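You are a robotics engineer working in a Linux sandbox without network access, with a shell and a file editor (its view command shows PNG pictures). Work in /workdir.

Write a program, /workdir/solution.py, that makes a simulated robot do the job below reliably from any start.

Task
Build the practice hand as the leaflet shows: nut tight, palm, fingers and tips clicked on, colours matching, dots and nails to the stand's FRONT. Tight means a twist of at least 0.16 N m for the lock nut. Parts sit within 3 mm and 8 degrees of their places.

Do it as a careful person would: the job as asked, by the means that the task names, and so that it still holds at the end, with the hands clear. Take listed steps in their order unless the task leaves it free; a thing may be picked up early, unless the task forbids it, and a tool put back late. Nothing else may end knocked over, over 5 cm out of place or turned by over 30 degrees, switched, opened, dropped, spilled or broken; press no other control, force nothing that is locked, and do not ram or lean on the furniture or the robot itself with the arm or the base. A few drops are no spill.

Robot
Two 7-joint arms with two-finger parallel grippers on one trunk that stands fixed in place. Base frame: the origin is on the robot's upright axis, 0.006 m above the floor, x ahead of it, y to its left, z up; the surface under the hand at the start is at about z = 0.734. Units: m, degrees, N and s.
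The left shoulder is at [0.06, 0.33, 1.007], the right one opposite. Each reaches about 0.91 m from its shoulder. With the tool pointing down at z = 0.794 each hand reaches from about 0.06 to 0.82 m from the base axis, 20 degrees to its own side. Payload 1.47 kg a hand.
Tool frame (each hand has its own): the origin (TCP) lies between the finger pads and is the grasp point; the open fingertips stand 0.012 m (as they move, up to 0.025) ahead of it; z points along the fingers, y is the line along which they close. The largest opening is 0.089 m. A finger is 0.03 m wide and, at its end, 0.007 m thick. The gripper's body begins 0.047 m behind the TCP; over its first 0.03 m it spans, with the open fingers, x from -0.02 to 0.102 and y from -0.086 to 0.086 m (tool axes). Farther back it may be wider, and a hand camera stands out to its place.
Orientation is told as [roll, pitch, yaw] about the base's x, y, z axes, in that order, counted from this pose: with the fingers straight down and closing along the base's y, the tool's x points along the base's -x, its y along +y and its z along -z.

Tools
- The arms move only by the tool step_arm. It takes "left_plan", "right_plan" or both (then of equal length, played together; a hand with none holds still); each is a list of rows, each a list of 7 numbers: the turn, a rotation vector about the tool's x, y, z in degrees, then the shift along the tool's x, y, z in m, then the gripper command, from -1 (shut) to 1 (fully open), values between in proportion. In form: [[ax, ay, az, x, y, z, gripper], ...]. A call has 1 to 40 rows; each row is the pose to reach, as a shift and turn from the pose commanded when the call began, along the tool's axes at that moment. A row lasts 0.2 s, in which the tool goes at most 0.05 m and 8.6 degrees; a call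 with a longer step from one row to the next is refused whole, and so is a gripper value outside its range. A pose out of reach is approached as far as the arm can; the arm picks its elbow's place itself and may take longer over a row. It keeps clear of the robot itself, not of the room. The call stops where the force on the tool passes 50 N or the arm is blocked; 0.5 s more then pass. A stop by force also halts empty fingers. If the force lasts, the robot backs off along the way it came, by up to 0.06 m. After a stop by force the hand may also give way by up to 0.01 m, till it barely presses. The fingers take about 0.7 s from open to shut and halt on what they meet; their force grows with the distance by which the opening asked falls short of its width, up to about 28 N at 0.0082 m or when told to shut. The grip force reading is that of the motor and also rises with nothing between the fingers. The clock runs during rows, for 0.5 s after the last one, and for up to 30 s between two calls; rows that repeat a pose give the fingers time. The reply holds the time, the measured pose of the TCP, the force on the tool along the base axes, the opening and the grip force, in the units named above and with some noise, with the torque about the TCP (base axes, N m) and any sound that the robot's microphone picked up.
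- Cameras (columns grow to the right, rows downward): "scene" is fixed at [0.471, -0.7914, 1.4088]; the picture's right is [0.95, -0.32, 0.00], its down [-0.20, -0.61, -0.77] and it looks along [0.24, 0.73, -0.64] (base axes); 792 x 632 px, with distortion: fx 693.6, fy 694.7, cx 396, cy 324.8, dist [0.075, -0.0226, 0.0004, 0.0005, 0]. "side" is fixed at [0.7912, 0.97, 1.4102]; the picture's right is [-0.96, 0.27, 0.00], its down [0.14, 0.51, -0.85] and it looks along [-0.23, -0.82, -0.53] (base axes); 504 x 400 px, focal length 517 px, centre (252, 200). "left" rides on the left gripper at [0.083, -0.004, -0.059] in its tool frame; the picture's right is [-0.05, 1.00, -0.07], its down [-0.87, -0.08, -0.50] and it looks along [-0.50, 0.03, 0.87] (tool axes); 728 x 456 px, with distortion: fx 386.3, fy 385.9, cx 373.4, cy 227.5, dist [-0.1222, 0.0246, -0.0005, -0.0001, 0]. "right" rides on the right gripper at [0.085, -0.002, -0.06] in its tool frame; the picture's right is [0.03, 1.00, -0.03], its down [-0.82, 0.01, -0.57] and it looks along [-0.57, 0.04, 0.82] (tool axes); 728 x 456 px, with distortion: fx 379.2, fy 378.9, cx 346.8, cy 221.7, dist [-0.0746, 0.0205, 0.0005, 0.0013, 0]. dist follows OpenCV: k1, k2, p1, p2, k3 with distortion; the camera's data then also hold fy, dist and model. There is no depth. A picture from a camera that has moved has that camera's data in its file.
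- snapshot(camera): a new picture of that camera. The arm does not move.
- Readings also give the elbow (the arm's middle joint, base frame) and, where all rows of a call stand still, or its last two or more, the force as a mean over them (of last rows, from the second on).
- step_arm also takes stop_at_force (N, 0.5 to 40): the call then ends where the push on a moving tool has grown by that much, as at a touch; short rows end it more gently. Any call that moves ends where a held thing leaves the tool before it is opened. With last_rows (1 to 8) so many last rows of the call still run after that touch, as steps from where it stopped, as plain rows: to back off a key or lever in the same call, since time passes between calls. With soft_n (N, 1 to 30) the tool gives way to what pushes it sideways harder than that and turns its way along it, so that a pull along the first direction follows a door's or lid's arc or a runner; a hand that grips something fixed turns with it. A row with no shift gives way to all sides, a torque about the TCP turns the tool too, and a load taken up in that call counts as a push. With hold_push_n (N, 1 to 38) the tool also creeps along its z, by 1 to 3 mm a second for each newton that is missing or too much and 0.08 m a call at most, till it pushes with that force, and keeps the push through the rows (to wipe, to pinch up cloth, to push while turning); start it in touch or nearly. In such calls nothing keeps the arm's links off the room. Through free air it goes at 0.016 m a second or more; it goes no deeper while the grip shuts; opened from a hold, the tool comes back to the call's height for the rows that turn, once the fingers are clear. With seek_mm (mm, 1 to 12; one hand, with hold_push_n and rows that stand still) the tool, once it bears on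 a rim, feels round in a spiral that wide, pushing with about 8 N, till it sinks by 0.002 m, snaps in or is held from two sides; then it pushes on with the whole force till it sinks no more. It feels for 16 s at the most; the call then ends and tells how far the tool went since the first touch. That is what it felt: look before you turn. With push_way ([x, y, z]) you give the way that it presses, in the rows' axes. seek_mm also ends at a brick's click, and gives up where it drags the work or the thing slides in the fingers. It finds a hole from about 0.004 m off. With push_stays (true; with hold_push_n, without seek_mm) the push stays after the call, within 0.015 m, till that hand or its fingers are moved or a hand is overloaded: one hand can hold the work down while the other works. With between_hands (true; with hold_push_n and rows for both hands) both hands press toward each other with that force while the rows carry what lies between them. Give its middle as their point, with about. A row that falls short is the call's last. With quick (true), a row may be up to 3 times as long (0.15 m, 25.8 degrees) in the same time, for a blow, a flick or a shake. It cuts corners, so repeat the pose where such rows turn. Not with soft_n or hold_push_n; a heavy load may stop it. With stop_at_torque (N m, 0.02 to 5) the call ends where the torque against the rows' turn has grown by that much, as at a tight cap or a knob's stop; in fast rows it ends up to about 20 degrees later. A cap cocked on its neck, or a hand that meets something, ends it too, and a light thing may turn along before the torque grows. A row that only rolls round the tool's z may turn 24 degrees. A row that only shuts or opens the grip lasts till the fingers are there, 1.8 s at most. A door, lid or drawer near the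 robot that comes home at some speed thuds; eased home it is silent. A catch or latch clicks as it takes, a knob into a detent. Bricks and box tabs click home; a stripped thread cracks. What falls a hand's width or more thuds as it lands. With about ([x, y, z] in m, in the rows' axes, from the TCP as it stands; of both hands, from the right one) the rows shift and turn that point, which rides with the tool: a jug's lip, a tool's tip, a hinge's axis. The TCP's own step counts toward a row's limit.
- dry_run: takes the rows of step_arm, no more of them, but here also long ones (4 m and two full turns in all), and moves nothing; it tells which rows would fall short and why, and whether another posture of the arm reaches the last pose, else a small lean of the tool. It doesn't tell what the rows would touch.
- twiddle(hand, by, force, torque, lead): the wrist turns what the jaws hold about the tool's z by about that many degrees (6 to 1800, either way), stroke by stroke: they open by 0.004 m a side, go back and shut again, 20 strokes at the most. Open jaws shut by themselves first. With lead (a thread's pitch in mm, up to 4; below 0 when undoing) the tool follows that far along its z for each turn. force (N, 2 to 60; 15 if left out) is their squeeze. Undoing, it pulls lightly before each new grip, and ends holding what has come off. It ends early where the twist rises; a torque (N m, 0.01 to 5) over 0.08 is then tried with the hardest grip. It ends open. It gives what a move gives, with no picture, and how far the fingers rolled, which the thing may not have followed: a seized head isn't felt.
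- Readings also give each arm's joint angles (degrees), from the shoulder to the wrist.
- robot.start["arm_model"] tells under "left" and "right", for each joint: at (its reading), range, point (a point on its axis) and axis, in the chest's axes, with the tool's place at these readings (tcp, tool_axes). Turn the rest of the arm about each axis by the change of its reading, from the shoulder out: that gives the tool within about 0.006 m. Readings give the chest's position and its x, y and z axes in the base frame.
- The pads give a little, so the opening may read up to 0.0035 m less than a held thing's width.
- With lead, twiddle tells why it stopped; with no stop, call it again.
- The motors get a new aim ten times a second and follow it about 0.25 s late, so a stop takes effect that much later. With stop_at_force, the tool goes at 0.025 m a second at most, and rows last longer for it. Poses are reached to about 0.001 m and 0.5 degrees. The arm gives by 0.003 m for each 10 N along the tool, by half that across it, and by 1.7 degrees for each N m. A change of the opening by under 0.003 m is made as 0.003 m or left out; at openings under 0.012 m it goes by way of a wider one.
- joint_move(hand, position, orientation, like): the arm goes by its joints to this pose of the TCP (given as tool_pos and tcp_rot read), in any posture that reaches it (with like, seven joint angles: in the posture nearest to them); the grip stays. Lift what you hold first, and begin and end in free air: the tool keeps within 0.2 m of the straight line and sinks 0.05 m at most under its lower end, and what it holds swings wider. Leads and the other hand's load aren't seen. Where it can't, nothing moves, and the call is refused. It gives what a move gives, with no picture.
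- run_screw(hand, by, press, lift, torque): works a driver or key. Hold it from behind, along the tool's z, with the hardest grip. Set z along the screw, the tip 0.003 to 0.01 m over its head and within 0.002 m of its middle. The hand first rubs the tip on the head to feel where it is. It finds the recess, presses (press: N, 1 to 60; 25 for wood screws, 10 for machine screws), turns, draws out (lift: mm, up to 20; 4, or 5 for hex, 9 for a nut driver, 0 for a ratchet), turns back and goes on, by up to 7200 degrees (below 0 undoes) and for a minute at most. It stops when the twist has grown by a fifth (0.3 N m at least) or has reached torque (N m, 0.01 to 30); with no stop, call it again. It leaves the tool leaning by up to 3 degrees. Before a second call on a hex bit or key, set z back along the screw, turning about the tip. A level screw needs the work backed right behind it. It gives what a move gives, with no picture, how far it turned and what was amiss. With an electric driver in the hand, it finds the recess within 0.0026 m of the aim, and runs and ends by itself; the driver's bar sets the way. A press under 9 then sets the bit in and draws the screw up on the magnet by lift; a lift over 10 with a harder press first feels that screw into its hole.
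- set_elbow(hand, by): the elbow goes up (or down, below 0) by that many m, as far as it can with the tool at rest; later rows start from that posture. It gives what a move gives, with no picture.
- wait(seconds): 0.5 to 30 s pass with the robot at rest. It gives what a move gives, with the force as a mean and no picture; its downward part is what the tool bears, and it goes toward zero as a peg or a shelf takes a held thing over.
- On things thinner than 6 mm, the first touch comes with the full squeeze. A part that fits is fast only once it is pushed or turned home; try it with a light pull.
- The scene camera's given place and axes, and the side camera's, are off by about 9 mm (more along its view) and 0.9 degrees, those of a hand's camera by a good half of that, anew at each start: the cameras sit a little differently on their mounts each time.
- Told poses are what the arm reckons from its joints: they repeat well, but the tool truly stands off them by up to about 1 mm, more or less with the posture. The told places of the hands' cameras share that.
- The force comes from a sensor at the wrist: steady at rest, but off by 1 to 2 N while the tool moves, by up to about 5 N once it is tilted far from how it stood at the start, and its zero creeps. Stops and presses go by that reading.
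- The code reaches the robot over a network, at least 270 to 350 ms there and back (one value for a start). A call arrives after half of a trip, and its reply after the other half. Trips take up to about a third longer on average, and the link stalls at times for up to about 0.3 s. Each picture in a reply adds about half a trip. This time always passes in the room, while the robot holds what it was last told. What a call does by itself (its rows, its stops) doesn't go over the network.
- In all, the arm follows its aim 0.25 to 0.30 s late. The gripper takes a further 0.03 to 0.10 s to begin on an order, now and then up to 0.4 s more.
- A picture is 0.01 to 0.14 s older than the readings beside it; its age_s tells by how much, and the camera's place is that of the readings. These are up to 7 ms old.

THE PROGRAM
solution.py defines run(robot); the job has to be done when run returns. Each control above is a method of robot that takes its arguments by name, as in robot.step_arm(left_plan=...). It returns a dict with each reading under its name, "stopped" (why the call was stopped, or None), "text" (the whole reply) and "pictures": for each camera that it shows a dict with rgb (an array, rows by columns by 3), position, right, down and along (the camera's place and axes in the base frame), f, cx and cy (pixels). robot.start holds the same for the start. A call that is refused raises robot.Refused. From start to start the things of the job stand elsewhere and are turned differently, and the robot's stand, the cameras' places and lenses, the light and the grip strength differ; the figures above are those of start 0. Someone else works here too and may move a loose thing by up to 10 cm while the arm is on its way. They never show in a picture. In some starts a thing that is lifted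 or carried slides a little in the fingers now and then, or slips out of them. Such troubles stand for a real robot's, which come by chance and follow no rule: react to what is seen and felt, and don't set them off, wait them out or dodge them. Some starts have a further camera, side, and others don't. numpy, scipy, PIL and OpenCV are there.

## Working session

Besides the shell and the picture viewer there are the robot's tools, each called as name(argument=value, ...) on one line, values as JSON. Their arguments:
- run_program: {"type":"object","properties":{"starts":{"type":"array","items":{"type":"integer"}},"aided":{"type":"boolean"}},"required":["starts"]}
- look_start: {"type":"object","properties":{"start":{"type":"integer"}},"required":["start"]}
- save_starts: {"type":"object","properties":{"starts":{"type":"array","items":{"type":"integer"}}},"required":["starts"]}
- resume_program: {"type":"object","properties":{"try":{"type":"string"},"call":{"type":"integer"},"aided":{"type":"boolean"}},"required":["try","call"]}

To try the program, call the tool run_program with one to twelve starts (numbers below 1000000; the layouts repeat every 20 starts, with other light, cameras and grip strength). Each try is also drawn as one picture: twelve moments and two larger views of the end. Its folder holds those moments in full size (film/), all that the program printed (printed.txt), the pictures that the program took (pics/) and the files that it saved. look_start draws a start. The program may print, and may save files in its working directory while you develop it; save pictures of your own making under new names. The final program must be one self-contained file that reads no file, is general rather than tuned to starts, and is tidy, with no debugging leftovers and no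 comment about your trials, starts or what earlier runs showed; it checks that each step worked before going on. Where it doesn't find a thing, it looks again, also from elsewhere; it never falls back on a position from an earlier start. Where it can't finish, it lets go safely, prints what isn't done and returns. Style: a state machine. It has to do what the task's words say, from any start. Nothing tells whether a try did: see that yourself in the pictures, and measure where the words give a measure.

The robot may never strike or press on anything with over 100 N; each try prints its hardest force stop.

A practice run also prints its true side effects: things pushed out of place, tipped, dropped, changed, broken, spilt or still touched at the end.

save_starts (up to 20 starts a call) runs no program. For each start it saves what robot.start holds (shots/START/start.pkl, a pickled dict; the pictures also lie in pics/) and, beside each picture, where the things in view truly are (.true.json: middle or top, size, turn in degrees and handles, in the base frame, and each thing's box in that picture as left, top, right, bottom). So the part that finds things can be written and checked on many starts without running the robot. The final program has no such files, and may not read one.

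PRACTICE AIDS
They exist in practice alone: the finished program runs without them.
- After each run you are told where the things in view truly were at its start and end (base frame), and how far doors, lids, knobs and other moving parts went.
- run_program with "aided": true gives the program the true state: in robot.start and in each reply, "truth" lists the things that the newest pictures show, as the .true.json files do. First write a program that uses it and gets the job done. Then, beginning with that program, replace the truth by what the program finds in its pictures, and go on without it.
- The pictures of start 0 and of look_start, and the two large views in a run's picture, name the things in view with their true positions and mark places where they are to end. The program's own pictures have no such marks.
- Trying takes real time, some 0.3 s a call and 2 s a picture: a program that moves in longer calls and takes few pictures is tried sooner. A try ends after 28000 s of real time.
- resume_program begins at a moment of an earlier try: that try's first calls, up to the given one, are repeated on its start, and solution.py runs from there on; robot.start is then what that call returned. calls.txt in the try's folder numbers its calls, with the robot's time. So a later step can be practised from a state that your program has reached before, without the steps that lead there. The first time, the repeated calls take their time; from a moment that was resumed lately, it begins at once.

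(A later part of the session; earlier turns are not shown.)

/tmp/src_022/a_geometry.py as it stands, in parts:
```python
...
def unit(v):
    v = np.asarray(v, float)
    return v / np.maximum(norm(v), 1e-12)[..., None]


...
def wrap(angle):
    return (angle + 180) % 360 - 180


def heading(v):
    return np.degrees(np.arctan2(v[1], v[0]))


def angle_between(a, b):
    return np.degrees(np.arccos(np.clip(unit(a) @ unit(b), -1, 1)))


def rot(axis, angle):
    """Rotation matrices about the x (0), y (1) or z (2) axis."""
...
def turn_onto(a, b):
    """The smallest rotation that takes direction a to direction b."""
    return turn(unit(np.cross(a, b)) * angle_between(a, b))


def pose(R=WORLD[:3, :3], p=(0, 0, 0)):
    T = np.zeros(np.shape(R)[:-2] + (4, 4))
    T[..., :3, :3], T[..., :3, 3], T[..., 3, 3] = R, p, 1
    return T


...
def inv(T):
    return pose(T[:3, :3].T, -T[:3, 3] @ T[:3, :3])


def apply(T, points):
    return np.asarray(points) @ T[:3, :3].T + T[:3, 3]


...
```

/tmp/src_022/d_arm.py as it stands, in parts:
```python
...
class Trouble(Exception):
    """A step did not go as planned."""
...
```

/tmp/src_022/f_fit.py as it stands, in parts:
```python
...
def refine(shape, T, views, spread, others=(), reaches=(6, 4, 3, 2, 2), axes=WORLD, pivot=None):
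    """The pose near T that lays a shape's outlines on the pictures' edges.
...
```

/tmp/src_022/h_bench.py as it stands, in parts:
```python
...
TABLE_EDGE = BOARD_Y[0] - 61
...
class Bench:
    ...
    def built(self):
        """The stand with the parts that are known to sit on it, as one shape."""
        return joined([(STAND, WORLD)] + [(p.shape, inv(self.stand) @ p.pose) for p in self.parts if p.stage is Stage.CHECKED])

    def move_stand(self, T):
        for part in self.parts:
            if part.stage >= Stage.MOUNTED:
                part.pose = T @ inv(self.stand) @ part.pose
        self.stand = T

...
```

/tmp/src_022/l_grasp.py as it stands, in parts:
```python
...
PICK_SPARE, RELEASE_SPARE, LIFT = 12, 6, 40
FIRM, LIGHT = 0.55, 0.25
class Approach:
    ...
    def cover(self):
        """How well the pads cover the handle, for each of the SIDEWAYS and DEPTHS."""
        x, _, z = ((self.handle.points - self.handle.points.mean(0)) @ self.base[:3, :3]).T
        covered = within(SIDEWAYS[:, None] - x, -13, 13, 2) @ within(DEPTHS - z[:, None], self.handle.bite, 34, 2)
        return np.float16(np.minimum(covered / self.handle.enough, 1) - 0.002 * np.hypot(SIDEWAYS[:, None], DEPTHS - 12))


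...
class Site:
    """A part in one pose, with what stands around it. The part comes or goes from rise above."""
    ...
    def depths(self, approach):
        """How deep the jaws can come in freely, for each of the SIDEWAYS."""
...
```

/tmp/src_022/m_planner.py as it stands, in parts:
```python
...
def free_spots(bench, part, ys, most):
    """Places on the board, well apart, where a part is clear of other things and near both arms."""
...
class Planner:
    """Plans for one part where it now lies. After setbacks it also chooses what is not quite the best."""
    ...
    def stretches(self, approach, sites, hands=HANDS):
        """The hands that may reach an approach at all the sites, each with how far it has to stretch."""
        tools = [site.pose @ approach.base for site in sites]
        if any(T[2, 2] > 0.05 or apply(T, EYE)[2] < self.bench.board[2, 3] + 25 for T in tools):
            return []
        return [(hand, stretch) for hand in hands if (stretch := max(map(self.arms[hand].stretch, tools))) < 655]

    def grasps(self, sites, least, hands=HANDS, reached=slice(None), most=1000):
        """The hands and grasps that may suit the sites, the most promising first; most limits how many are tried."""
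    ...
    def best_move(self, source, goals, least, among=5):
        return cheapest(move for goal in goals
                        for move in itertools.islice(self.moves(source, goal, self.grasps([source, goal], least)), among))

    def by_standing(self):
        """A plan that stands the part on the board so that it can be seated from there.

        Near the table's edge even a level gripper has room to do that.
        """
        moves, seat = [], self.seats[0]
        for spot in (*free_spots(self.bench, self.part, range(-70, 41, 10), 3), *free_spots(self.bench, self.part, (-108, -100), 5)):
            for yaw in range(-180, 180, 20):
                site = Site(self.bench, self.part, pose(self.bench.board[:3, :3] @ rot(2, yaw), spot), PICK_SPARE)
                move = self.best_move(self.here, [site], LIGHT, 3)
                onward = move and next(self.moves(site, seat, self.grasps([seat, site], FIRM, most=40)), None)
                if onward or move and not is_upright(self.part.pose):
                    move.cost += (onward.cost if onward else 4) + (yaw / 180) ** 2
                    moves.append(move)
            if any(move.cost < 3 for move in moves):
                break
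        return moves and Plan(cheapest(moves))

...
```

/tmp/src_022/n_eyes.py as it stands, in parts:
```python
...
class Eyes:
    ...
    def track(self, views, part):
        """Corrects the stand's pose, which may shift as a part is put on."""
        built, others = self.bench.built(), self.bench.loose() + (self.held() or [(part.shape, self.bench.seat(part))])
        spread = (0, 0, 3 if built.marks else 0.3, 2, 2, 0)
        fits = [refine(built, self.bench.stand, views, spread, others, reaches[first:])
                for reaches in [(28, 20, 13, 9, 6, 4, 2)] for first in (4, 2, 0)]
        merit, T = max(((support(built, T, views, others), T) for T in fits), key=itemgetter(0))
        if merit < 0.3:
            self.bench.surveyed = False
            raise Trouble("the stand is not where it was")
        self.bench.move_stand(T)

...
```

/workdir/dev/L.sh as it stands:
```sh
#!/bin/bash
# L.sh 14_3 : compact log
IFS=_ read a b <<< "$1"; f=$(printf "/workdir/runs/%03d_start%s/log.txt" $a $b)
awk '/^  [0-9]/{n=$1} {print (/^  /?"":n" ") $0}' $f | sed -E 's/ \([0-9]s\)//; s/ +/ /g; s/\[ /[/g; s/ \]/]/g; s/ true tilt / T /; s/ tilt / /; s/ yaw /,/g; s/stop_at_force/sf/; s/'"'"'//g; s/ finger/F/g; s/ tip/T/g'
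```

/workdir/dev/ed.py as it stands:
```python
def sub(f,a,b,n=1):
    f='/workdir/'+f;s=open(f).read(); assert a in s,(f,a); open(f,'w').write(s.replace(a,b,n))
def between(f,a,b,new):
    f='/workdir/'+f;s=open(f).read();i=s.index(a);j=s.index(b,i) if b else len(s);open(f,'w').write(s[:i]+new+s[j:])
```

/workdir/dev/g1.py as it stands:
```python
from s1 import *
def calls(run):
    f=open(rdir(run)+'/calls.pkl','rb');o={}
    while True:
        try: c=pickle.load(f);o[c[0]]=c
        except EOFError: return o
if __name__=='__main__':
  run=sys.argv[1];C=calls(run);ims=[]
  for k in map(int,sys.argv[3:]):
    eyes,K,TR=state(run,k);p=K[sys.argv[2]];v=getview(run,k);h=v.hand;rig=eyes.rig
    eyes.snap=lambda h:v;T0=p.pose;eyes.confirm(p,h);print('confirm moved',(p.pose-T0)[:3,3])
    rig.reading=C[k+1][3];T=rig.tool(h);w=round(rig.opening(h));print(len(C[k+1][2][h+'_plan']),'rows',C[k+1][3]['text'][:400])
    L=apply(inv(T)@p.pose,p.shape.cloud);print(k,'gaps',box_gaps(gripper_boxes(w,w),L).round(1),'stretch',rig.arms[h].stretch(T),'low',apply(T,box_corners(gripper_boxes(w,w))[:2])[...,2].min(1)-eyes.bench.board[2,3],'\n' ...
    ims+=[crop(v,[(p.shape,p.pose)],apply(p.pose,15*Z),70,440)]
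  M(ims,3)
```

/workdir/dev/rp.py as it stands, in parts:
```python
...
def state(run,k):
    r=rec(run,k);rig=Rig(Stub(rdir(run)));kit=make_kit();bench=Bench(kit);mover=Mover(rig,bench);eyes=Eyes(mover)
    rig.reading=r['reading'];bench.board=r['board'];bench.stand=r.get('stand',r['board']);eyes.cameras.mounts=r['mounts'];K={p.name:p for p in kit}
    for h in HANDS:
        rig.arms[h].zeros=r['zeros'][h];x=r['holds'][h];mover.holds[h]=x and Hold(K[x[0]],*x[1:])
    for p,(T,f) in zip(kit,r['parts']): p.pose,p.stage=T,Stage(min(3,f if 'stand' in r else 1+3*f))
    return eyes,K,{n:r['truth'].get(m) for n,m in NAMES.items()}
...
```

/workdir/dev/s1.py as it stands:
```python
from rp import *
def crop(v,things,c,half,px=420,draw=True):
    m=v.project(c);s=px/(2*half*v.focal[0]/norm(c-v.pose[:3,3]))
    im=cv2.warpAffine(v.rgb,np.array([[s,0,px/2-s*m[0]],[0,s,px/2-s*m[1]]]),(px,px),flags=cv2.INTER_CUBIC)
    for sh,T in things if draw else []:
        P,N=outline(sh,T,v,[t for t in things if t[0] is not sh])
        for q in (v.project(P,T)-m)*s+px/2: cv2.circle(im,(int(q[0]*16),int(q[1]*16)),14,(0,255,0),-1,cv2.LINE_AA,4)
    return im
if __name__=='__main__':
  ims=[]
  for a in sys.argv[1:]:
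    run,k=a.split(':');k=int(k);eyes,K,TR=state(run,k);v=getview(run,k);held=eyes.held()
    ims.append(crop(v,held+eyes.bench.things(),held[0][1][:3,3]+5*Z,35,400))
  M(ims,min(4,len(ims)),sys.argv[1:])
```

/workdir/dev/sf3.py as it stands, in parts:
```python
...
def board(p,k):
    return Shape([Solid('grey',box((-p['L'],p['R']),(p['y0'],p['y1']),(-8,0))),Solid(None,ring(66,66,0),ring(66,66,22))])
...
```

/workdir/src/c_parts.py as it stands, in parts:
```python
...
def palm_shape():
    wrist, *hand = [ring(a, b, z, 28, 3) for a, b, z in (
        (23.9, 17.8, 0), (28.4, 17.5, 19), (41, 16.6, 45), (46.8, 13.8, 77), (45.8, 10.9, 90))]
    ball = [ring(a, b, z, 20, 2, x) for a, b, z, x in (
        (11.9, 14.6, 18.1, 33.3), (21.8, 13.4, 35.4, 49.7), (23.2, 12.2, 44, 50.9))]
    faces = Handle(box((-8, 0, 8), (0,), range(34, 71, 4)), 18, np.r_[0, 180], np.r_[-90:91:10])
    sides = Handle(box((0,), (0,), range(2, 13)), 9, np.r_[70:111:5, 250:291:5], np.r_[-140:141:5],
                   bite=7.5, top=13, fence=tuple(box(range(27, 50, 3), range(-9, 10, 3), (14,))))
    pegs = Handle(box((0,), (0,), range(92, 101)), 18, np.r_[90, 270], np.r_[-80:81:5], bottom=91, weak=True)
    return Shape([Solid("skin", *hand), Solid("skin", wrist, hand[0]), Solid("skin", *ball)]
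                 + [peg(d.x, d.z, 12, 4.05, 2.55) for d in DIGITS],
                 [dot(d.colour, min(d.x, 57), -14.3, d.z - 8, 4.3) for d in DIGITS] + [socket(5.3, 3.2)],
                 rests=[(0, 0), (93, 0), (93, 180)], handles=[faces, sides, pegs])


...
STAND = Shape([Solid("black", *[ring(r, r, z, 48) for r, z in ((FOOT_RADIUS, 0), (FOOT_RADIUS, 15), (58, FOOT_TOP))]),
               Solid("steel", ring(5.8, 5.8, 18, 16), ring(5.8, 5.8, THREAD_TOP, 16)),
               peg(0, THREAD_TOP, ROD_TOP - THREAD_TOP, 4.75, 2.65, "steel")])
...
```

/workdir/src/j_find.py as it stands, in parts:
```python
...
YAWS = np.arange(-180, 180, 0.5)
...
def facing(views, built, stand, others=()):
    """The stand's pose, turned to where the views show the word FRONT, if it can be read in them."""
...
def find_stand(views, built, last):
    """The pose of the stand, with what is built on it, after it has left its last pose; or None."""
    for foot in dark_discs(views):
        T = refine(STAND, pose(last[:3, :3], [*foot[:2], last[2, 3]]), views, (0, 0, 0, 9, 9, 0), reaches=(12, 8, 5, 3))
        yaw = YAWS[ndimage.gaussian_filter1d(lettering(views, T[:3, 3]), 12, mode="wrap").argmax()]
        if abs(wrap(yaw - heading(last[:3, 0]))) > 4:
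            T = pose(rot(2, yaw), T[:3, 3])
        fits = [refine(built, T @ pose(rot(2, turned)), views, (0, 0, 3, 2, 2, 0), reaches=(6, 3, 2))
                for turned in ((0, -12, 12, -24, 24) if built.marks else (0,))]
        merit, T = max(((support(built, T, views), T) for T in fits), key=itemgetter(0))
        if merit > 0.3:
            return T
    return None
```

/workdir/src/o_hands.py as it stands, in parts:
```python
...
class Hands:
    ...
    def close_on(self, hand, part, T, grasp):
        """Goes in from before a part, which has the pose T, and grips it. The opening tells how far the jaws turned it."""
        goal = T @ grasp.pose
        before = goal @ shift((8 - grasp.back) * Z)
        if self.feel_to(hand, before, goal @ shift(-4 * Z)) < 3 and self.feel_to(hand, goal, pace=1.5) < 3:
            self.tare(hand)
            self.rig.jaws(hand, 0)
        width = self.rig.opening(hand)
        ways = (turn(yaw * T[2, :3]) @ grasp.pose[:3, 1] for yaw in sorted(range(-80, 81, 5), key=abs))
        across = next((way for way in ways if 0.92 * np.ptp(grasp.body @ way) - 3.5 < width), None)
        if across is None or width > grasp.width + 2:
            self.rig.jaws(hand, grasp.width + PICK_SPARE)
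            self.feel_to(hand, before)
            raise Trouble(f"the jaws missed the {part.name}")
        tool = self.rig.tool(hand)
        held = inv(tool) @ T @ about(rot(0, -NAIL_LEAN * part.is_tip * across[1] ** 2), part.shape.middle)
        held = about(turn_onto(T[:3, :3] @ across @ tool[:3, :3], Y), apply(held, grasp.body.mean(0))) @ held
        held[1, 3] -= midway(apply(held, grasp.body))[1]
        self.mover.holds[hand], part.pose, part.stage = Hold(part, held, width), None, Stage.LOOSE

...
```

View /workdir/v/m.png

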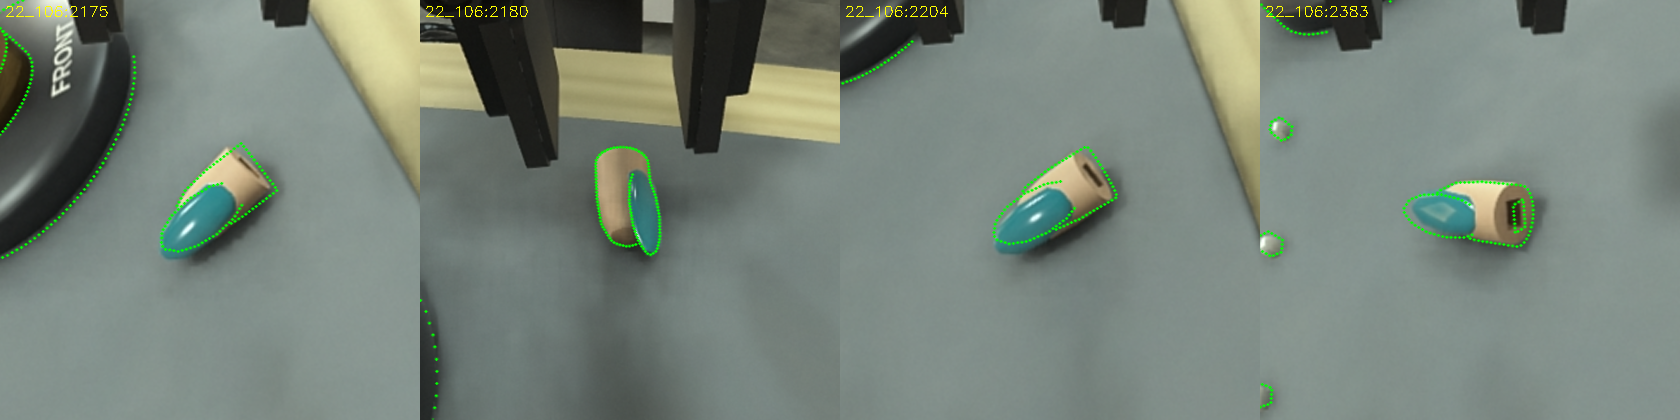

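```bash
cd /workdir/dev; cat > p5.py <<'E'
from rp import *
eyes,K,TR=state('22_106',2180);p=K['ring tip'];P=Planner(eyes.mover,p)
P.grasps([P.here],LIGHT)
spot=list(free_spots(P.bench, p, (-108, -100), 5))[2];print(apply(inv(P.bench.board),spot))
for a in P.here.approaches:
    G=a.base;th=angle_between(G[:3,2],-Z)*np.sign(G[2,0]+1e-9);ph=wrap(heading(G[:3,1])-90)
    if abs(th-90)<1 and abs(ph+40)<1:
        print('here',P.here.depths(a)[::4]);print('cover',a.cover[::4,23:27].T)
        for yaw in range(-180,180,20):
            site = Site(P.bench, p, pose(P.bench.board[:3, :3] @ rot(2, yaw), spot), PICK_SPARE)
            if abs(heading((site.pose@G)[:3,2]))<30: print(yaw,heading((site.pose@G)[:3,2]),P.stretches(a,[P.here,site]),site.depths(a)[::4].round())
E
timeout 900 python p5.py
```

```text
[-150. -108.    0.]
here [   6.89    6.42    5.94    5.46    4.57    4.1     3.62    2.73    2.25  -81.09  -81.09  -81.09  -81.09  -81.09 -157.88 -157.88 -157.88]
cover [[-0.07 -0.06 -0.02  0.19  0.41  0.63  0.84  0.98  0.98  0.98  0.84  0.63  0.41  0.19 -0.02 -0.06 -0.07]
 [-0.07 -0.06 -0.02  0.19  0.41  0.63  0.85  0.98  0.98  0.98  0.85  0.63  0.41  0.19 -0.02 -0.06 -0.07]
 [-0.07 -0.06 -0.02  0.19  0.41  0.63  0.85  0.98  0.99  0.98  0.85  0.63  0.41  0.19 -0.02 -0.06 -0.07]
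 [-0.07 -0.06 -0.02  0.2   0.41  0.63  0.85  0.99  0.99  0.99  0.85  0.63  0.41  0.2  -0.02 -0.06 -0.07]]
-80 -28.520625326030377 [('left', np.float64(567.0869567771745))] [-7080. -6680. -6280. -5880. -5480. -5080. -4680. -4280. -3880. -3480. -3080. -2680. -2280. -1880. -1480. -1080.  -680.]
-60 -8.52062532597155 [('left', np.float64(567.0869567771745))] [-3980. -3580. -3180. -2780. -2380. -1980. -1580. -1180.  -780.  -380.    20.   420.   820.   973.   973.   973.   973.]
-40 11.479374674080699 [('left', np.float64(567.0869567771745))] [-3980. -3580. -3180. -2780. -2380. -1980. -1580. -1180.  -780.  -380.    20.   420.   820.   973.   973.   973.   973.]
```

```bash
cd /workdir/dev; python - <<'E'
from ed import *
# --- stand yaw
between('src/j_find.py','''        yaw = YAWS[ndimage.gaussian_filter1d(''','''        fits = [refine(built''','''        T = facing(views, STAND, T)
''')
sub('src/n_eyes.py','''            raise Trouble("the stand is not where it was")
        self.bench.move_stand(T)''','''            raise Trouble("the stand is not where it was")
        self.bench.move_stand(T if built.marks else facing(views, built, T, others))''')
# --- leaning tips
between('src/m_planner.py','''        Near the table's edge even a level gripper''','''                if onward or move and not''','''        Near the table's edge even a level gripper has room to do that. A tip may be left leaning: it rights itself.
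        """
        moves, seat = [], self.seats[0]
        up = unit(Z + 0.2 * self.part.is_tip * self.part.pose[2, :3])
        leaning = pose(turn_onto(up, Z), -(self.part.shape.corners @ up).min() * Z)
        for spot in (*free_spots(self.bench, self.part, range(-70, 41, 10), 3), *free_spots(self.bench, self.part, (-108, -100), 5)):
            for yaw in range(-180, 180, 20):
                T = pose(self.bench.board[:3, :3] @ rot(2, yaw), spot)
                move = self.best_move(self.here, [Site(self.bench, self.part, T @ leaning, PICK_SPARE)], LIGHT, 3)
                site = move and Site(self.bench, self.part, T, PICK_SPARE)
                onward = move and next(self.moves(site, seat, self.grasps([seat, site], FIRM, most=40)), None)
''')
# --- palm width
sub('src/c_parts.py','bite=7.5, top=13,','bite=7.5, top=14.5,')
sub('src/o_hands.py','width > grasp.width + 2:','width > 1.05 * grasp.width + 1.2:')
E
cat p2.py; timeout 900 python p3.py 22_106 2180 'ring tip';  for a in "22_106 777" "22_118 719" "22_118 1201"; do set -- $a; ./L.sh $1 | awk -v n=$2 '$1>=n-14 && $1<=n+3' | grep -vE "snap|joint" | cut -c1-170; echo; done
```

```text
from data import *
def desc(m):
    G=m.grasp.pose
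    return f"{m.hand[0]} m{m.grasp.merit:.2f} th{angle_between(G[:3,2],-Z)*np.sign(G[2,0]+1e-9):.0f} ph{wrap(heading(G[:3,1])-90):.0f} c{m.cost:.0f} d{fingertip(m.grasp.width)-apply(inv(G),8*Z)[2]:.0f}"
def scene(n):
    kit=make_kit();rig=Rig(Replay(n));bench=Bench(kit);bench.board=pickle.load(open(f'cal{n}.pkl','rb'))[2];bench.stand=bench.board;mover=Mover(rig,bench)
    rig.reading=dict(rig.reading)
    for h in HANDS: rig.reading[h+'_joint angles']=mover.homes[h]
    for p,T in zip(kit,pickle.load(open(f'found{n}.pkl','rb'))): p.pose=T
    return kit,bench,mover
def plans(mover,p):
    s=f'{p.name} {p.centre[:2].round()} t{angle_between(p.pose[:3,2],Z):.0f} y{heading(p.pose[:3,2]):.0f}:'
    for k in range(4):
        t=time.time()
        try: plan=Planner(mover,p).plan()
        except Trouble as e: s+=' FAIL';break
        s+=f' [{desc(plan.move)} {time.time()-t:.0f}s {"HO" if plan.takeover else "seat" if plan.seats else "up" if plan.move.goal.pose[2,2]>.9 else "lie"}]'
        if plan.seats or plan.takeover: break
        p.pose=plan.move.goal.pose
    return s
if __name__=='__main__':
  for n in map(int,sys.argv[1:]):
    for turn_ in (0,90,180,270):
        kit,bench,mover=scene(n);p=kit[3]
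        for q in kit[:3]: q.pose=bench.seat(q);q.stage=Stage.CHECKED
        p.pose=about(rot(2,turn_),p.centre)@p.pose
        print(n,turn_,plans(mover,p),flush=True)
ring tip [643. 179.] t99 y14: [l m0.47 th95 ph-40 c9 d3 2s up] [l m0.81 th10 ph-90 c-0 d4 7s up] [l m0.48 th60 ph-170 c1 d1 1s seat]
ring tip [668. 179.] t99 y14: [l m-0.06 th95 ph-50 c8 d2 2s up] [l m0.81 th-10 ph90 c1 d4 7s up] [l m0.48 th60 ph-170 c1 d1 1s seat]
ring tip [668.  69.] t99 y14: FAIL
ring tip [613. 179.] t99 y14: [l m0.47 th95 ph-40 c9 d3 2s up] [l m0.81 th10 ph-90 c-0 d4 7s up] [l m0.48 th60 ph-170 c1 d1 1s seat]
 763 t1436 step_ l [720.7 95.6 912.] F [-1.3 0.7 -3.1] Tz0.22 w31.2 {sf: 5.0} 
 764 t1440 step_ l [720.6 96.8 907.2] F [-0.6 1.1 -0.9] Tz0.18 w31.2 {sf: 4} {stopped: row 13: touch}
 765 t1441 step_ l [720.7 96.8 907.2] F [-2.9 2.3 3.4] Tz0.17 w31.2 
765 bear 6 load [-1.6 1.6 6.5] turned [-0.1 -0. -0.1] off [-1. -2. 13.4]
 766 t1443 step_ l [720.5 97. 907.2] F [1.4 0.5 6.8] Tz0.07 w31.2 
766 bear 11 load [2.7 -0.2 9.9] turned [-0.3 -0.1 0.2] off [-1. -2. 13.4]
 767 t1445 step_ l [720.8 96.6 907.2] F [0.2 0.1 12.7] Tz0.15 w31.2 
767 bear 16 load [1.5 -0.6 15.8] turned [0.1 0.1 -0.2] off [-1. -2. 13.4]
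 768 t1447 step_ l [721.1 96.5 907.2] F [-0.2 0.8 17.9] Tz0.03 w31.2 
768 bear 21 load [1.1 0.1 21.] turned [0.2 0.4 -0.1] off [-1.1 -2. 13.3]
 769 t1449 step_ l [720.9 96.6 907.2] F [0. 1. 22.3] Tz0.00 w31.2 
769 bear 26 load [1.3 0.3 25.4] turned [-0.1 0.2 -0.2] off [-1.1 -2.2 13.4]
 770 t1451 step_ l [720.7 96.7 907.1] F [-0.9 1.1 28.4] Tz-0.03 w31.2 
770 bear 31 load [0.4 0.4 31.5] turned [-0.4 0. -0.3] off [-1.1 -2.4 13.4]
 771 t1452 step_ l [720.8 96.4 907.] F [-0.2 0.9 -0.8] Tz0.20 w31.2 
 772 t1454 step_ l [720.9 95.4 912.3] F [-1.3 0.8 -2.6] Tz0.22 w31.2 {sf: 15} 
772 slide_on palm k15 False off [-1. -3.5 18.5]
772 !! put_on [palm] n772: the palm doesnt go on
772 withdraw right
772 withdraw left
 773 t1456 step_ l [721.3 94.3 939.8] F [-1.1 0.9 -2.7] Tz0.19 w31.2 {sf: 10} 
777 set_down left
777 !! recover [palm] n777: no free way for the left arm
777 withdraw right
777 withdraw left
777 set_down left
777 !! recover [palm] n777: no free way for the left arm
777 withdraw right
777 withdraw left
777 set_down left

709 inspect thumbT [753.9 -341.9 759.] 87.3,75.6 | err [0.9 0.1 -0.] T 87,75.0
709 plan thumbT: right merit 0.80 th90 ph90 w19.3 cost 10.2 to [586.2 219.5 757.9] seats=False 
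709 pick thumbT
 710 t1386 step_ r [684.8 -334.8 835.4] F [0.4 -0.4 -1.4] Tz0.03 w31.5 
714 confirm thumbT q0.51 [753.4 -341.6 759.] 87.3,75.0 | err [0.4 0.4 0.] T 87,75.0
 715 t1394 step_ r [755.6 -343.3 782.8] F [0.5 0. 0.] Tz0.01 w31.5 {sf: 5.0} 
 716 t1395 step_ r [755.3 -342.8 778.5] F [0.4 -0.1 -0.3] Tz0.01 w31.5 {sf: 5.0} 
 717 t1397 step_ r [755.4 -342.5 778.9] F [0.2 0.2 -0.1] Tz0.00 w19.2 
 718 t1400 step_ r [755.4 -343.2 818.9] F [0.3 -0.4 -0.5] Tz0.00 w19.2 {sf: 20} 
719 sight_held q0.33 [753.3 -342.4 799.3] 87.5,75.2 | err [0.3 -0.4 0.3] T 87,76.0 inhand [-19.8 -0. 19.1]
719 set_down right
719 !! set_down [thumbT] n719: no free way for the right arm
719 withdraw left
719 withdraw right
 720 t1434 step_ r [754.6 -344.1 888.1] F [0.3 -0.1 -0.4] Tz0.00 w19.2 {sf: 10} 
720 set_down right

1187 inspect littleT [618.4 -246.9 764.6] 94.7,-96.4 | err [0.4 0.1 -0.4] T 94,-113.0
1187 plan littleT: right merit 0.36 th90 ph0 w14.5 cost 9.6 to [588.4 149.5 757.9] seats=False 
1187 pick littleT
 1188 t2322 step_ r [594.5 -241.1 864.3] F [0.1 -0.8 -0.6] Tz0.03 w26.2 
1196 confirm littleT q0.86 [618.5 -246.8 764.6] 94.7,-95.3 | err [0.5 0.2 -0.4] T 94,-113.0
 1197 t2336 step_ r [617.1 -252.1 790.5] F [0.4 -0.9 -0.1] Tz0.00 w26.2 {sf: 5.0} 
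 1198 t2338 step_ r [617.1 -252.1 786.8] F [0.1 -0.9 -0.3] Tz0.00 w26.2 {sf: 5.0} 
 1199 t2340 step_ r [617.1 -252.1 786.8] F [0.1 -1. -0.1] Tz0.00 w14.3 
 1200 t2342 step_ r [617.4 -252.5 826.3] F [0.1 -1.1 -0.2] Tz-0.01 w14.3 {sf: 20} 
1201 sight_held q0.38 [618.4 -247.3 803.8] 95.2,-62.5 | err [0.4 0.7 -0.2] T 95,-106.0 inhand [-20. -0.4 22.7]
1201 set_down right
1201 !! set_down [littleT] n1201: no free way for the right arm
1201 withdraw left
1201 withdraw right
 1202 t2350 step_ r [617.4 -252.7 887.9] F [0.2 -0.9 -0.1] Tz0.00 w14.0 {sf: 10} 
1202 set_down right
```

```bash
cd /workdir/dev; cat > c4.py <<'E'
from g1 import *
# exposure while carrying: time-weighted height and depth
H=[]
for run in sys.argv[1:]:
    C=calls(run);B=rec(run,ids(run)[-1])['board'];last=None;trip=[];o=[]
    for k in sorted(C):
        _,c,a,r=C[k]
        if 'left_tool_pos' not in r: continue
        if c=='joint_move' and r[a['hand']+'_grip_force']>15 and r[a['hand']+'_gripper_width']>.008:
            h=a['hand'];p=apply(inv(B),np.array(r[h+'_tool_pos'])*1e3);trip.append((*p,r['time_s']-last['time_s']));k1=k
        elif trip:
            t=np.array(trip);o.append(f"{k1}:{t[:,2].max():.0f}/{t[:,1].min():.0f}/{len(t)}");H+=trip;trip=[]
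        last=r
    print(run,*o)
H=np.array(H);print('height pct',np.percentile(H[:,2],[25,50,75,90,99]),'depth pct',np.percentile(H[:,1],[1,10,25,50]),'beyond edge',(H[:,1]<TABLE_EDGE).mean(),'off board',(H[:,1]<-130).mean())
E
timeout 900 python c4.py 22_101 22_104 22_106 22_107 22_116 22_118; grep -l "slipped out" ../runs/0*/log.txt; grep -h -B3 "slipped out" ../runs/01[4-9]*/log.txt ../runs/02*/log.txt | cut -c1-230
```

```text
22_101 101:176/-41/2 153:172/-56/2 206:154/-52/2 332:194/-13/3 350:184/-41/4 411:119/-81/6 446:305/-67/4 504:469/-58/5 564:182/-113/7 594:297/-46/2 647:129/-78/3 683:355/-92/7 734:291/-11/2 794:295/-125/5 868:107/-103/8 903:340/-163/4 967:120/-36/4 998:511/-79/4 1056:118/-131/4 1095:372/-90/6 1158:186/-114/3 1192:372/-103/3 1251:168/-153/3 1290:296/-131/7 1328:343/-139/2
22_104 103:341/-76/4 155:165/-27/3 209:162/-32/2 371:191/-10/2 389:184/-44/4 448:401/-131/7 477:357/-76/2
22_106 161:190/-95/4 196:162/-54/2 282:191/-32/2 331:155/-25/2 574:205/-31/4 590:228/-30/3 780:234/-92/3 816:189/-23/3 1010:183/11/2 1044:243/-4/2 1187:158/-19/3 1241:280/-5/2 1292:320/-15/2 1420:120/-78/2 1454:208/-122/5 1476:422/-49/6 1494:449/-73/2 1531:297/-47/2 1605:133/-70/3 1641:303/-72/3 1693:122/-76/2 1727:189/-129/6 1762:294/-74/2 1885:280/-42/4 1949:395/-155/4 1990:403/-188/5 2045:169/-214/5 2083:309/-161/4 2152:191/-105/3 2186:69/-94/1 2215:69/-92/1 2246:70/-87/2 2276:70/-88/1 2306:70/-87/1 2336:69/-88/1 2366:68/-47/1 2402:182/-131/8 2441:342/-142/2 2498:117/-132/5 2538:317/-99/3
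22_107 174:158/-78/2 255:166/-19/2 305:163/-27/2 469:126/73/2 498:195/-15/2 516:184/-35/4 603:118/-120/4 643:520/-115/6 702:403/-91/6 738:497/-118/4 797:331/-97/6 853:421/-1/4 909:171/-132/4 950:512/-140/6 1001:189/-131/4 1038:509/-141/6 1183:320/-172/3 1221:292/-155/2 1277:183/-129/3 1317:347/-108/6 1377:164/-181/6 1418:472/-155/6 1473:120/-107/5 1515:107/-117/5 1549:314/-52/2 1610:185/-130/5 1647:138/-91/4 1677:315/-58/2
22_116 104:159/-113/4 153:171/-82/2 205:161/-34/2 370:383/-80/3 401:265/-35/2 464:183/-170/8 497:356/-74/5 550:296/-92/3 612:487/-47/4 666:421/-4/4 723:192/-78/6 754:293/-64/3 813:120/-7/6 848:345/-112/6 947:116/-140/2 987:413/-89/6 1048:186/-154/6 1085:360/-141/7 1170:432/-89/3 1209:191/-90/4 1243:316/-36/2 1345:392/-173/6 1382:373/-75/3
22_118 95:155/-2/2 151:243/-15/2 202:163/-27/2 327:190/1/1 384:122/-100/4 417:308/-65/3 471:199/-104/3 505:289/-62/2 559:319/1/2 610:309/-3/1 667:307/-6/5 721:68/1/1 756:219/-205/6 793:120/-98/4 830:344/-164/3 888:396/-127/6 930:348/-106/6 991:114/-128/5 1032:422/-108/7 1096:321/-126/10 1140:363/-156/7 1208:318/-89/6 1245:114/-130/5 1279:317/-130/5
height pct [104.91 176.12 293.43 336.94 479.17] depth pct [-172.54 -127.62  -98.97  -63.47] beyond edge 0.005434782608695652 off board 0.08695652173913043
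../runs/009_start2/log.txt
../runs/010_start2/log.txt
../runs/015_start1/log.txt
../runs/016_start2/log.txt
../runs/016_start5/log.txt
../runs/016_start7/log.txt
../runs/022_start104/log.txt
put_on left
  217 t396 joint l [651.3 217.3 832.3] F [ 0.5  0.1 -0.4] Tz0.03 w0.0  {'stopped': 'stopped: the held thing left the tool', 'differs': array([-6., 30.,  7., -1.,  0., -6.,  0.])}
  218 t398 step_ l [651.3 217.3 832.3] F [ 0.4  0.1 -0.4] Tz0.03 w19.9  
!! put_on [thumb finger] n218: the thumb finger slipped out of the jaws
--
  162 t284 joint l [601.8  45.2 905.9] F [ 0.2 -0.2  0.5] Tz0.02 w21.3  
  163 t286 joint l [560.5  50.5 812. ] F [ 0.3 -0.2  0.8] Tz0.01 w0.0  {'stopped': 'stopped: the held thing left the tool'}
  164 t287 step_ l [560.5  50.5 812. ] F [ 0.3 -0.2  0.8] Tz0.02 w20.9  
!! set_down [thumb finger] n164: the thumb finger slipped out of the jaws
--
set_down left
  151 t276 joint l [650.8 300.8 821.9] F [-0.5  0.4 -0.2] Tz-0.04 w0.0  {'stopped': 'stopped: the held thing left the tool', 'differs': array([ 22.,  -5., -22.,  10., -23., -19.,   5.])}
  152 t278 step_ l [650.8 300.8 822. ] F [-0.5  0.6 -0.4] Tz-0.05 w20.7  
!! set_down [thumb finger] n152: the thumb finger slipped out of the jaws
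--
  365 t640 step_ l [683.9 419.8 784.1] F [-0.6  0.7 -0.4] Tz0.03 w17.1  
  366 t642 step_ l [683.7 419.8 824.3] F [-0.3  0.3 -0.8] Tz0.01 w9.2 {'stop_at_force': 10} 
  367 t644 step_ l [683.8 419.8 824.6] F [-0.5  0.5 -0.9] Tz0.01 w16.8  
!! pick [ring finger] n367: the ring finger slipped out of the jaws
--
  128 t228 step_ r [ 829.2 -174.9  793.4] F [-0.4 -0.2  2.1] Tz-0.02 w52.2  
  129 t230 step_ r [ 829.1 -175.5  818. ] F [-0.3  0.2 -0.4] Tz-0.02 w0.0 {'stop_at_force': 10} {'stopped': 'row 6: the held thing left the tool'}
  130 t232 step_ r [ 829.  -175.5  817.9] F [-0.2  0.3 -0.3] Tz-0.03 w52.2  
!! pick [palm] n130: the palm slipped out of the jaws
--
  477 t895 joint l [ 633.9  190.5 1114.9] F [ 0.  -0.5 -0.8] Tz0.00 w19.7  
  478 t897 joint l [ 650.6  117.6 1081.9] F [ 0.3 -1.9 -1.8] Tz0.06 w0.0  {'stopped': 'stopped: the held thing left the tool', 'heard': 'thud, thud', 'differs': array([ 3., -4., -6.,  4., -0., -0., 14.])}
  479 t899 step_ l [ 650.7  118.7 1083.8] F [ 0.2 -0.2 -0.7] Tz0.00 w20.0  {'heard': 'thud, thud'}
!! put_on [thumb finger] n479: the thumb finger slipped out of the jaws
```

```bash
cd /workdir/dev; f(){ ./L.sh $1 | awk -v a=$2 -v b=$3 '$1>=a && $1<=b' | grep -vE "snap|joint|step_|bear|withdraw" | cut -c1-190; echo; }; f 22_106 1395 1490; f 22_106 1560 1600; f 22_107 1015 1180 | awk '!/slide_on/ || NR%4==0'; f 22_116 1150 1170
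```

```text
1397 survey (15s) board [724.4 82.7 741.4] -88.5 missing [thumbT, ringT]
1408 inspect middleF [805.7 291.8 749.9] 91.4,88.7 | err [0.7 -0.2 -0.1] T 91,89.0
1408 plan middleF: left merit 0.37 th111 ph131 w27.3 cost 0.4 to [634. 215.4 750.3] seats=False 
1408 pick middleF
1413 confirm middleF q0.87 [805.3 292.1 750.] 91.5,88.6 | err [0.3 0.1 -0.] T 91,89.0
1418 sight_held q0.71 [806. 294.6 790.4] 90.6,100.7 | err [-0. -0.4 -0.6] T 90,100.0 inhand [-23.4 0.5 13.5]
1418 set_down left
1422 sight_held q0.71 [654.3 191. 790.5] 89.5,40.0 | err [0.3 0. -0.5] T 89,40.0 inhand [-23.1 0.8 13.4]
1424 release middleF
1437 inspect middleF [654.8 190.8 749.9] 91.4,40.4 | err [0.8 -0.2 -0.1] T 91,41.0
1437 plan middleF: left merit 0.50 th95 ph130 w17.8 cost 1.6 to [634.5 215.5 1750.6] seats=False right merit 0.80 th-55 ph-180 w17.2 cost 0.0 to [720.1 74.6 923.6]
1437 pick middleF
1444 confirm middleF q0.90 [654.5 191.1 749.9] 91.2,40.2 | err [0.5 0.1 -0.1] T 91,41.0
1449 sight_held q0.77 [655. 190.7 789.8] 91.1,40.3 | err [-0. -0.3 -0.2] T 92,41.0 inhand [-13. 0.2 18.4]
1449 hand_over
1461 sight_held q0.59 [677.7 -48.2 890.7] 116.4,-61.6 | err [-0.3 -0.2 -0.3] T 117,-57.0 inhand [-13.1 0.4 18.3]
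1464 release middleF
1470 put_on right
1478 sight_held q0.60 [720.2 74.5 1026.7] 0.1,-103.3 | err [0.2 -0.5 -0.3] T 0,-104.0 inhand [44.1 0.1 44.3]
1486 track s[0.81, 0.81, 0.81] [720.7 85.8] -94.6 true [721. 86.] -98.0
1486 sight_held q0.59 [719.8 73.1 1024.8] 0.5,-96.3 | err [-0.2 -0.9 -0.2] T 0,-97.0 inhand [44.3 0.2 44.4]
1486 aim 2 [720.9 63.1 985.2] move [0.2 1.6 -69.3] turn [0.6 -0. 1.7]
1487 !! put_on [middleF] n1487: the middleF cant be lined up in this grip

1570 !! locate [ringF] n1570: the ringF is not where it seemed to be
1581 search ringF [747.6 351.3 770.] 0.2,-163.2 | err [0.6 -0.7 -0.] T 0,-166.0
1591 inspect ringF [747.5 351.5 770.2] 0.1,-165.8 | err [0.5 -0.5 0.2] T 0,-166.0
1591 plan ringF: left merit 1.08 th15 ph0 w16.5 cost -4.2 to [650.8 220.8 741.4] seats=False 
1591 pick ringF
1597 confirm ringF q0.83 [747.1 351.1 770.3] 0.1,-165.4 | err [0.1 -0.9 0.3] T 0,-166.0

1018 inspect thumbT [619.7 -17.8 768.7] 0.1,132.6 | err [0.7 0.2 0.7] T 0,133.0
1018 plan thumbT: right merit 0.81 th55 ph0 w18.6 cost 1.5 to [721.7 -12.8 918.1] seats=True 
1018 pick thumbT
1027 confirm thumbT q0.72 [619.4 -17.8 768.6] 0.2,132.9 | err [0.4 0.2 0.6] T 0,133.0
1032 sight_held q0.32 [619.3 -18. 808.7] 2.9,132.9 | err [0.3 0. -0.3] T 5,133.0 inhand [-18. -0.2 24.7]
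1032 put_on right
1040 sight_held q0.32 [721.5 -13.5 1030.2] 0.3,-91.4 | err [0.5 -0.5 0.2] T 2,-91.0 inhand [-18.5 -0.3 24.5]
1048 track s[0.76, 0.76, 0.76] [723.6 48.8] -91.3 true [723. 48.] -94.0
1048 sight_held q0.30 [722.5 -14.7 950.7] 2.7,-93.0 | err [1.5 -2.7 0.7] T 2,-91.0 inhand [-19.6 0.7 21.8]
1048 aim 2 [719.4 -20.1 946.1] move [-0.8 3.5 -16.] turn [2.5 -0.8 1.7]
1051 track s[0.74, 0.74, 0.74] [723.5 48.8] -91.4 true [723. 48.] -94.0
1051 sight_held q0.40 [722.2 -12.7 946.8] 1.3,-91.4 | err [1.2 -2.7 0.8] T 3,-90.0 inhand [-19.8 0.6 20.9]
1051 aim 2 [719.8 -19.7 945.8] move [-0.5 1.1 -12.] turn [1.2 -0.1 0.1]
1058 track s[0.73, 0.73, 0.73] [723.5 48.9] -91.5 true [723. 48.] -94.0
1058 sight_held q0.37 [721.5 -13. 945.9] 0.7,-91.6 | err [1.5 -3. 0.9] T 4,-90.0 inhand [-19.8 0.6 20.5]
1058 aim 2 [719.5 -19.5 945.5] move [0.1 1.4 -11.2] turn [0.6 -0.2 0.1]
1073 slide_on thumbT k2 False off [-1. -1. 10.3]
1093 slide_on thumbT k6 False off [-0.4 -0.4 10.3]
1095 track s[0.75, 0.74, 0.74] [722.6 49.] -92.3 true [722. 48.] -95.0
1095 sight_held q0.32 [721.5 -11.6 945.6] 1.0,-91.6 | err [1.5 -2.6 1.6] T 4,-90.0 inhand [-18.9 1. 21.1]
1095 aim 2 [717.2 -19.9 945.3] move [-2. -0.6 -10.6] turn [-1.1 0.1 -0.7]
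1100 slide_on thumbT k0 False off [0.4 0.6 10.6]
1120 slide_on thumbT k4 False off [-0.6 0.1 10.7]
1140 slide_on thumbT k8 False off [0.5 -0.3 11.2]
1160 slide_on thumbT k12 False off [-1.3 0. 10.4]
1175 !! put_on [thumbT] n1175: the thumbT doesnt go on
1180 set_down right

1155 inspect ringT [845.7 -66.7 752.] 86.3,-176.7 | err [0.7 -0.7 1.] T 87,-176.0
1155 plan ringT: right merit 0.91 th88 ph6 w34.2 cost -0.5 to [656.2 219. 751.4] seats=False 
1155 pick ringT
1161 confirm ringT q0.81 [845.3 -66.6 751.8] 86.4,-176.4 | err [0.3 -0.6 0.8] T 87,-176.0
1166 sight_held q0.07 [845.7 -66.8 792.2] 86.4,-141.5 | err [0.7 -2.8 0.2] T 87,-176.0 inhand [-7.6 13.1 29.7]
1166 set_down right
1166 !! set_down [ringT] n1166: the part has turned in the jaws
1167 set_down right
```

```bash
cd /workdir/dev; cat a1.py; ./L.sh 22_106 | awk '$1>=1478 && $1<=1488' | cut -c1-170;  ./L.sh 22_107 | awk '$1>=1180 && $1<=1245' | grep -vE "snap|joint|step_|bear|withdraw" | cut -c1-190; timeout 100 python s1.py 22_107:1047 22_107:1048 22_107:1094 22_107:1095 22_106:1485 22_106:1486 22_116:1161 22_116:1166
```

```text
from s1 import *
for run in sys.argv[1:]:
    L=open(rdir(run)+'/log.txt').read().split('\n');snaps=[];out=[]
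    for i,l in enumerate(L):
        if l.startswith('  ') and 'snap' in l: snaps.append(int(l.split()[0]))
        if l.startswith('put_on'): na=0
        if l.startswith('aim') and l.split()[2]=='2':
            na+=1
            if na!=2: continue
            ks=snaps[-2:];eyes,K,TR=state(run,ks[-1]);V={v.hand:v for v in [getview(run,k) for k in ks]};eyes.snap=V.get;hs=list(V)
            eyes.aim(hs);hold=eyes.mover.holds[hs[0]];T=V[hs[0]].pose@inv(eyes.cameras.mounts[hs[0]])@hold.pose
            if not hold.part.shape.keyed: continue
            ag=agreement(hold.part.shape,T,list(V.values()),eyes.bench.things());s,d=sum(v for k,v in ag.items() if k not in STRESS)
            out.append(f"{hold.part.name.replace(' finger','F').replace(' tip','T')} {s:.0f}/{d:.0f}")
    print(run,*out,sep=' | ')
 1478 snap right
1478 sight_held q0.60 [720.2 74.5 1026.7] 0.1,-103.3 | err [0.2 -0.5 -0.3] T 0,-104.0 inhand [44.1 0.1 44.3]
 1479 t2697 step_ r [720.1 62.6 1054.2] F [-0.2 0. 0.8] Tz0.01 w16.8 {sf: 5.0} 
 1480 t2699 joint l [515.9 373.4 1089.8] F [-0.1 0.3 -0.1] Tz-0.02 w25.5 
 1481 t2701 joint l [573.2 308.9 1080.6] F [0.2 0.6 0.] Tz-0.04 w25.5 
 1482 t2702 joint l [610.2 204.9 1056.5] F [-0.1 0.7 0.] Tz-0.06 w25.5 
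 1483 t2704 joint l [607.5 78.5 1011.5] F [-0.1 0.5 -0.2] Tz-0.05 w25.5 {differs: array([-10., 0., 11., 0., -1., 1., 1.])}
 1485 snap right
 1486 snap left
1486 track s[0.81, 0.81, 0.81] [720.7 85.8] -94.6 true [721. 86.] -98.0
1486 sight_held q0.59 [719.8 73.1 1024.8] 0.5,-96.3 | err [-0.2 -0.9 -0.2] T 0,-97.0 inhand [44.3 0.2 44.4]
1486 aim 2 [720.9 63.1 985.2] move [0.2 1.6 -69.3] turn [0.6 -0. 1.7]
 1487 t2709 step_ r [719.8 61.8 1050.8] F [-0.3 0.2 0.8] Tz0.02 w16.8 {sf: 5.0} 
1487 !! put_on [middleF] n1487: the middleF cant be lined up in this grip
1487 withdraw left
1487 withdraw right
 1488 t2711 step_ r [717.8 60.4 1079.1] F [-0.2 0.3 0.8] Tz0.02 w16.8 {sf: 10} 
1180 set_down right
1185 sight_held q0.38 [645.3 155.5 809.2] 1.9,-81.6 | err [1.3 -0.5 1.2] T 2,-84.0 inhand [-17.6 0.3 23.5]
1187 release thumbT
1205 inspect thumbT [645.8 153.9 768.7] 0.7,-85.4 | err [0.8 0.9 0.7] T 0,-84.0
1205 plan thumbT: right merit 0.48 th40 ph-10 w18.9 cost 0.8 to [720.2 -11.9 918.1] seats=True 
1205 pick thumbT
1214 confirm thumbT q0.84 [645.6 153. 768.6] 0.8,-83.5 | err [0.6 0. 0.6] T 0,-84.0
1219 sight_held q0.56 [645.4 153.3 809.1] 3.5,-83.8 | err [0.4 0.3 0.1] T 1,-85.0 inhand [-10. -0.2 31.3]
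1219 put_on right
1223 sight_held q0.58 [719.1 -10.2 1031.6] 0.7,-92.5 | err [1.1 -0.2 1.6] T 2,-93.0 inhand [-8.9 -0.3 31.3]
1231 track s[0.73, 0.72, 0.72] [721.5 48.6] -93.4 true [721. 48.] -96.0
1231 sight_held q0.59 [719.4 -12.7 950.3] 0.2,-92.2 | err [0.4 0.3 0.3] T 2,-94.0 inhand [-9.4 -0.5 31.4]
1231 aim 2 [713.9 -24.7 948.3] move [-2.2 0.3 -15.6] turn [-0.2 0.2 -1.1]
1234 track s[0.73, 0.73, 0.73] [721.4 48.6] -93.7 true [721. 48.] -96.0
1234 sight_held q0.54 [717.1 -11.9 947.1] 0.3,-93.4 | err [0.1 0.1 0.1] T 2,-95.0 inhand [-9.3 -0.6 31.5]
1234 aim 2 [713.3 -24.3 948.2] move [-0.4 -0.1 -12.4] turn [-0.3 0.2 -0.3]
1239 slide_on thumbT k0 True off [-0.1 -0.4 3.8]
1242 release thumbT clicks 1 off [-0.5 -0.8 0.4]Traceback (most recent call last):
  File "/workdir/dev/s1.py", line 13, in <module>
    ims.append(crop(v,held+eyes.bench.things(),held[0][1][:3,3]+5*Z,35,400))
                                               ~~~~^^^
IndexError: list index out of range
```

```bash
cd /workdir/dev; timeout 100 python s1.py 22_107:1040 22_107:1047 22_107:1048 22_107:1057 22_107:1058 22_107:1230 22_107:1231 22_116:1166
```

```text
(no output)
```

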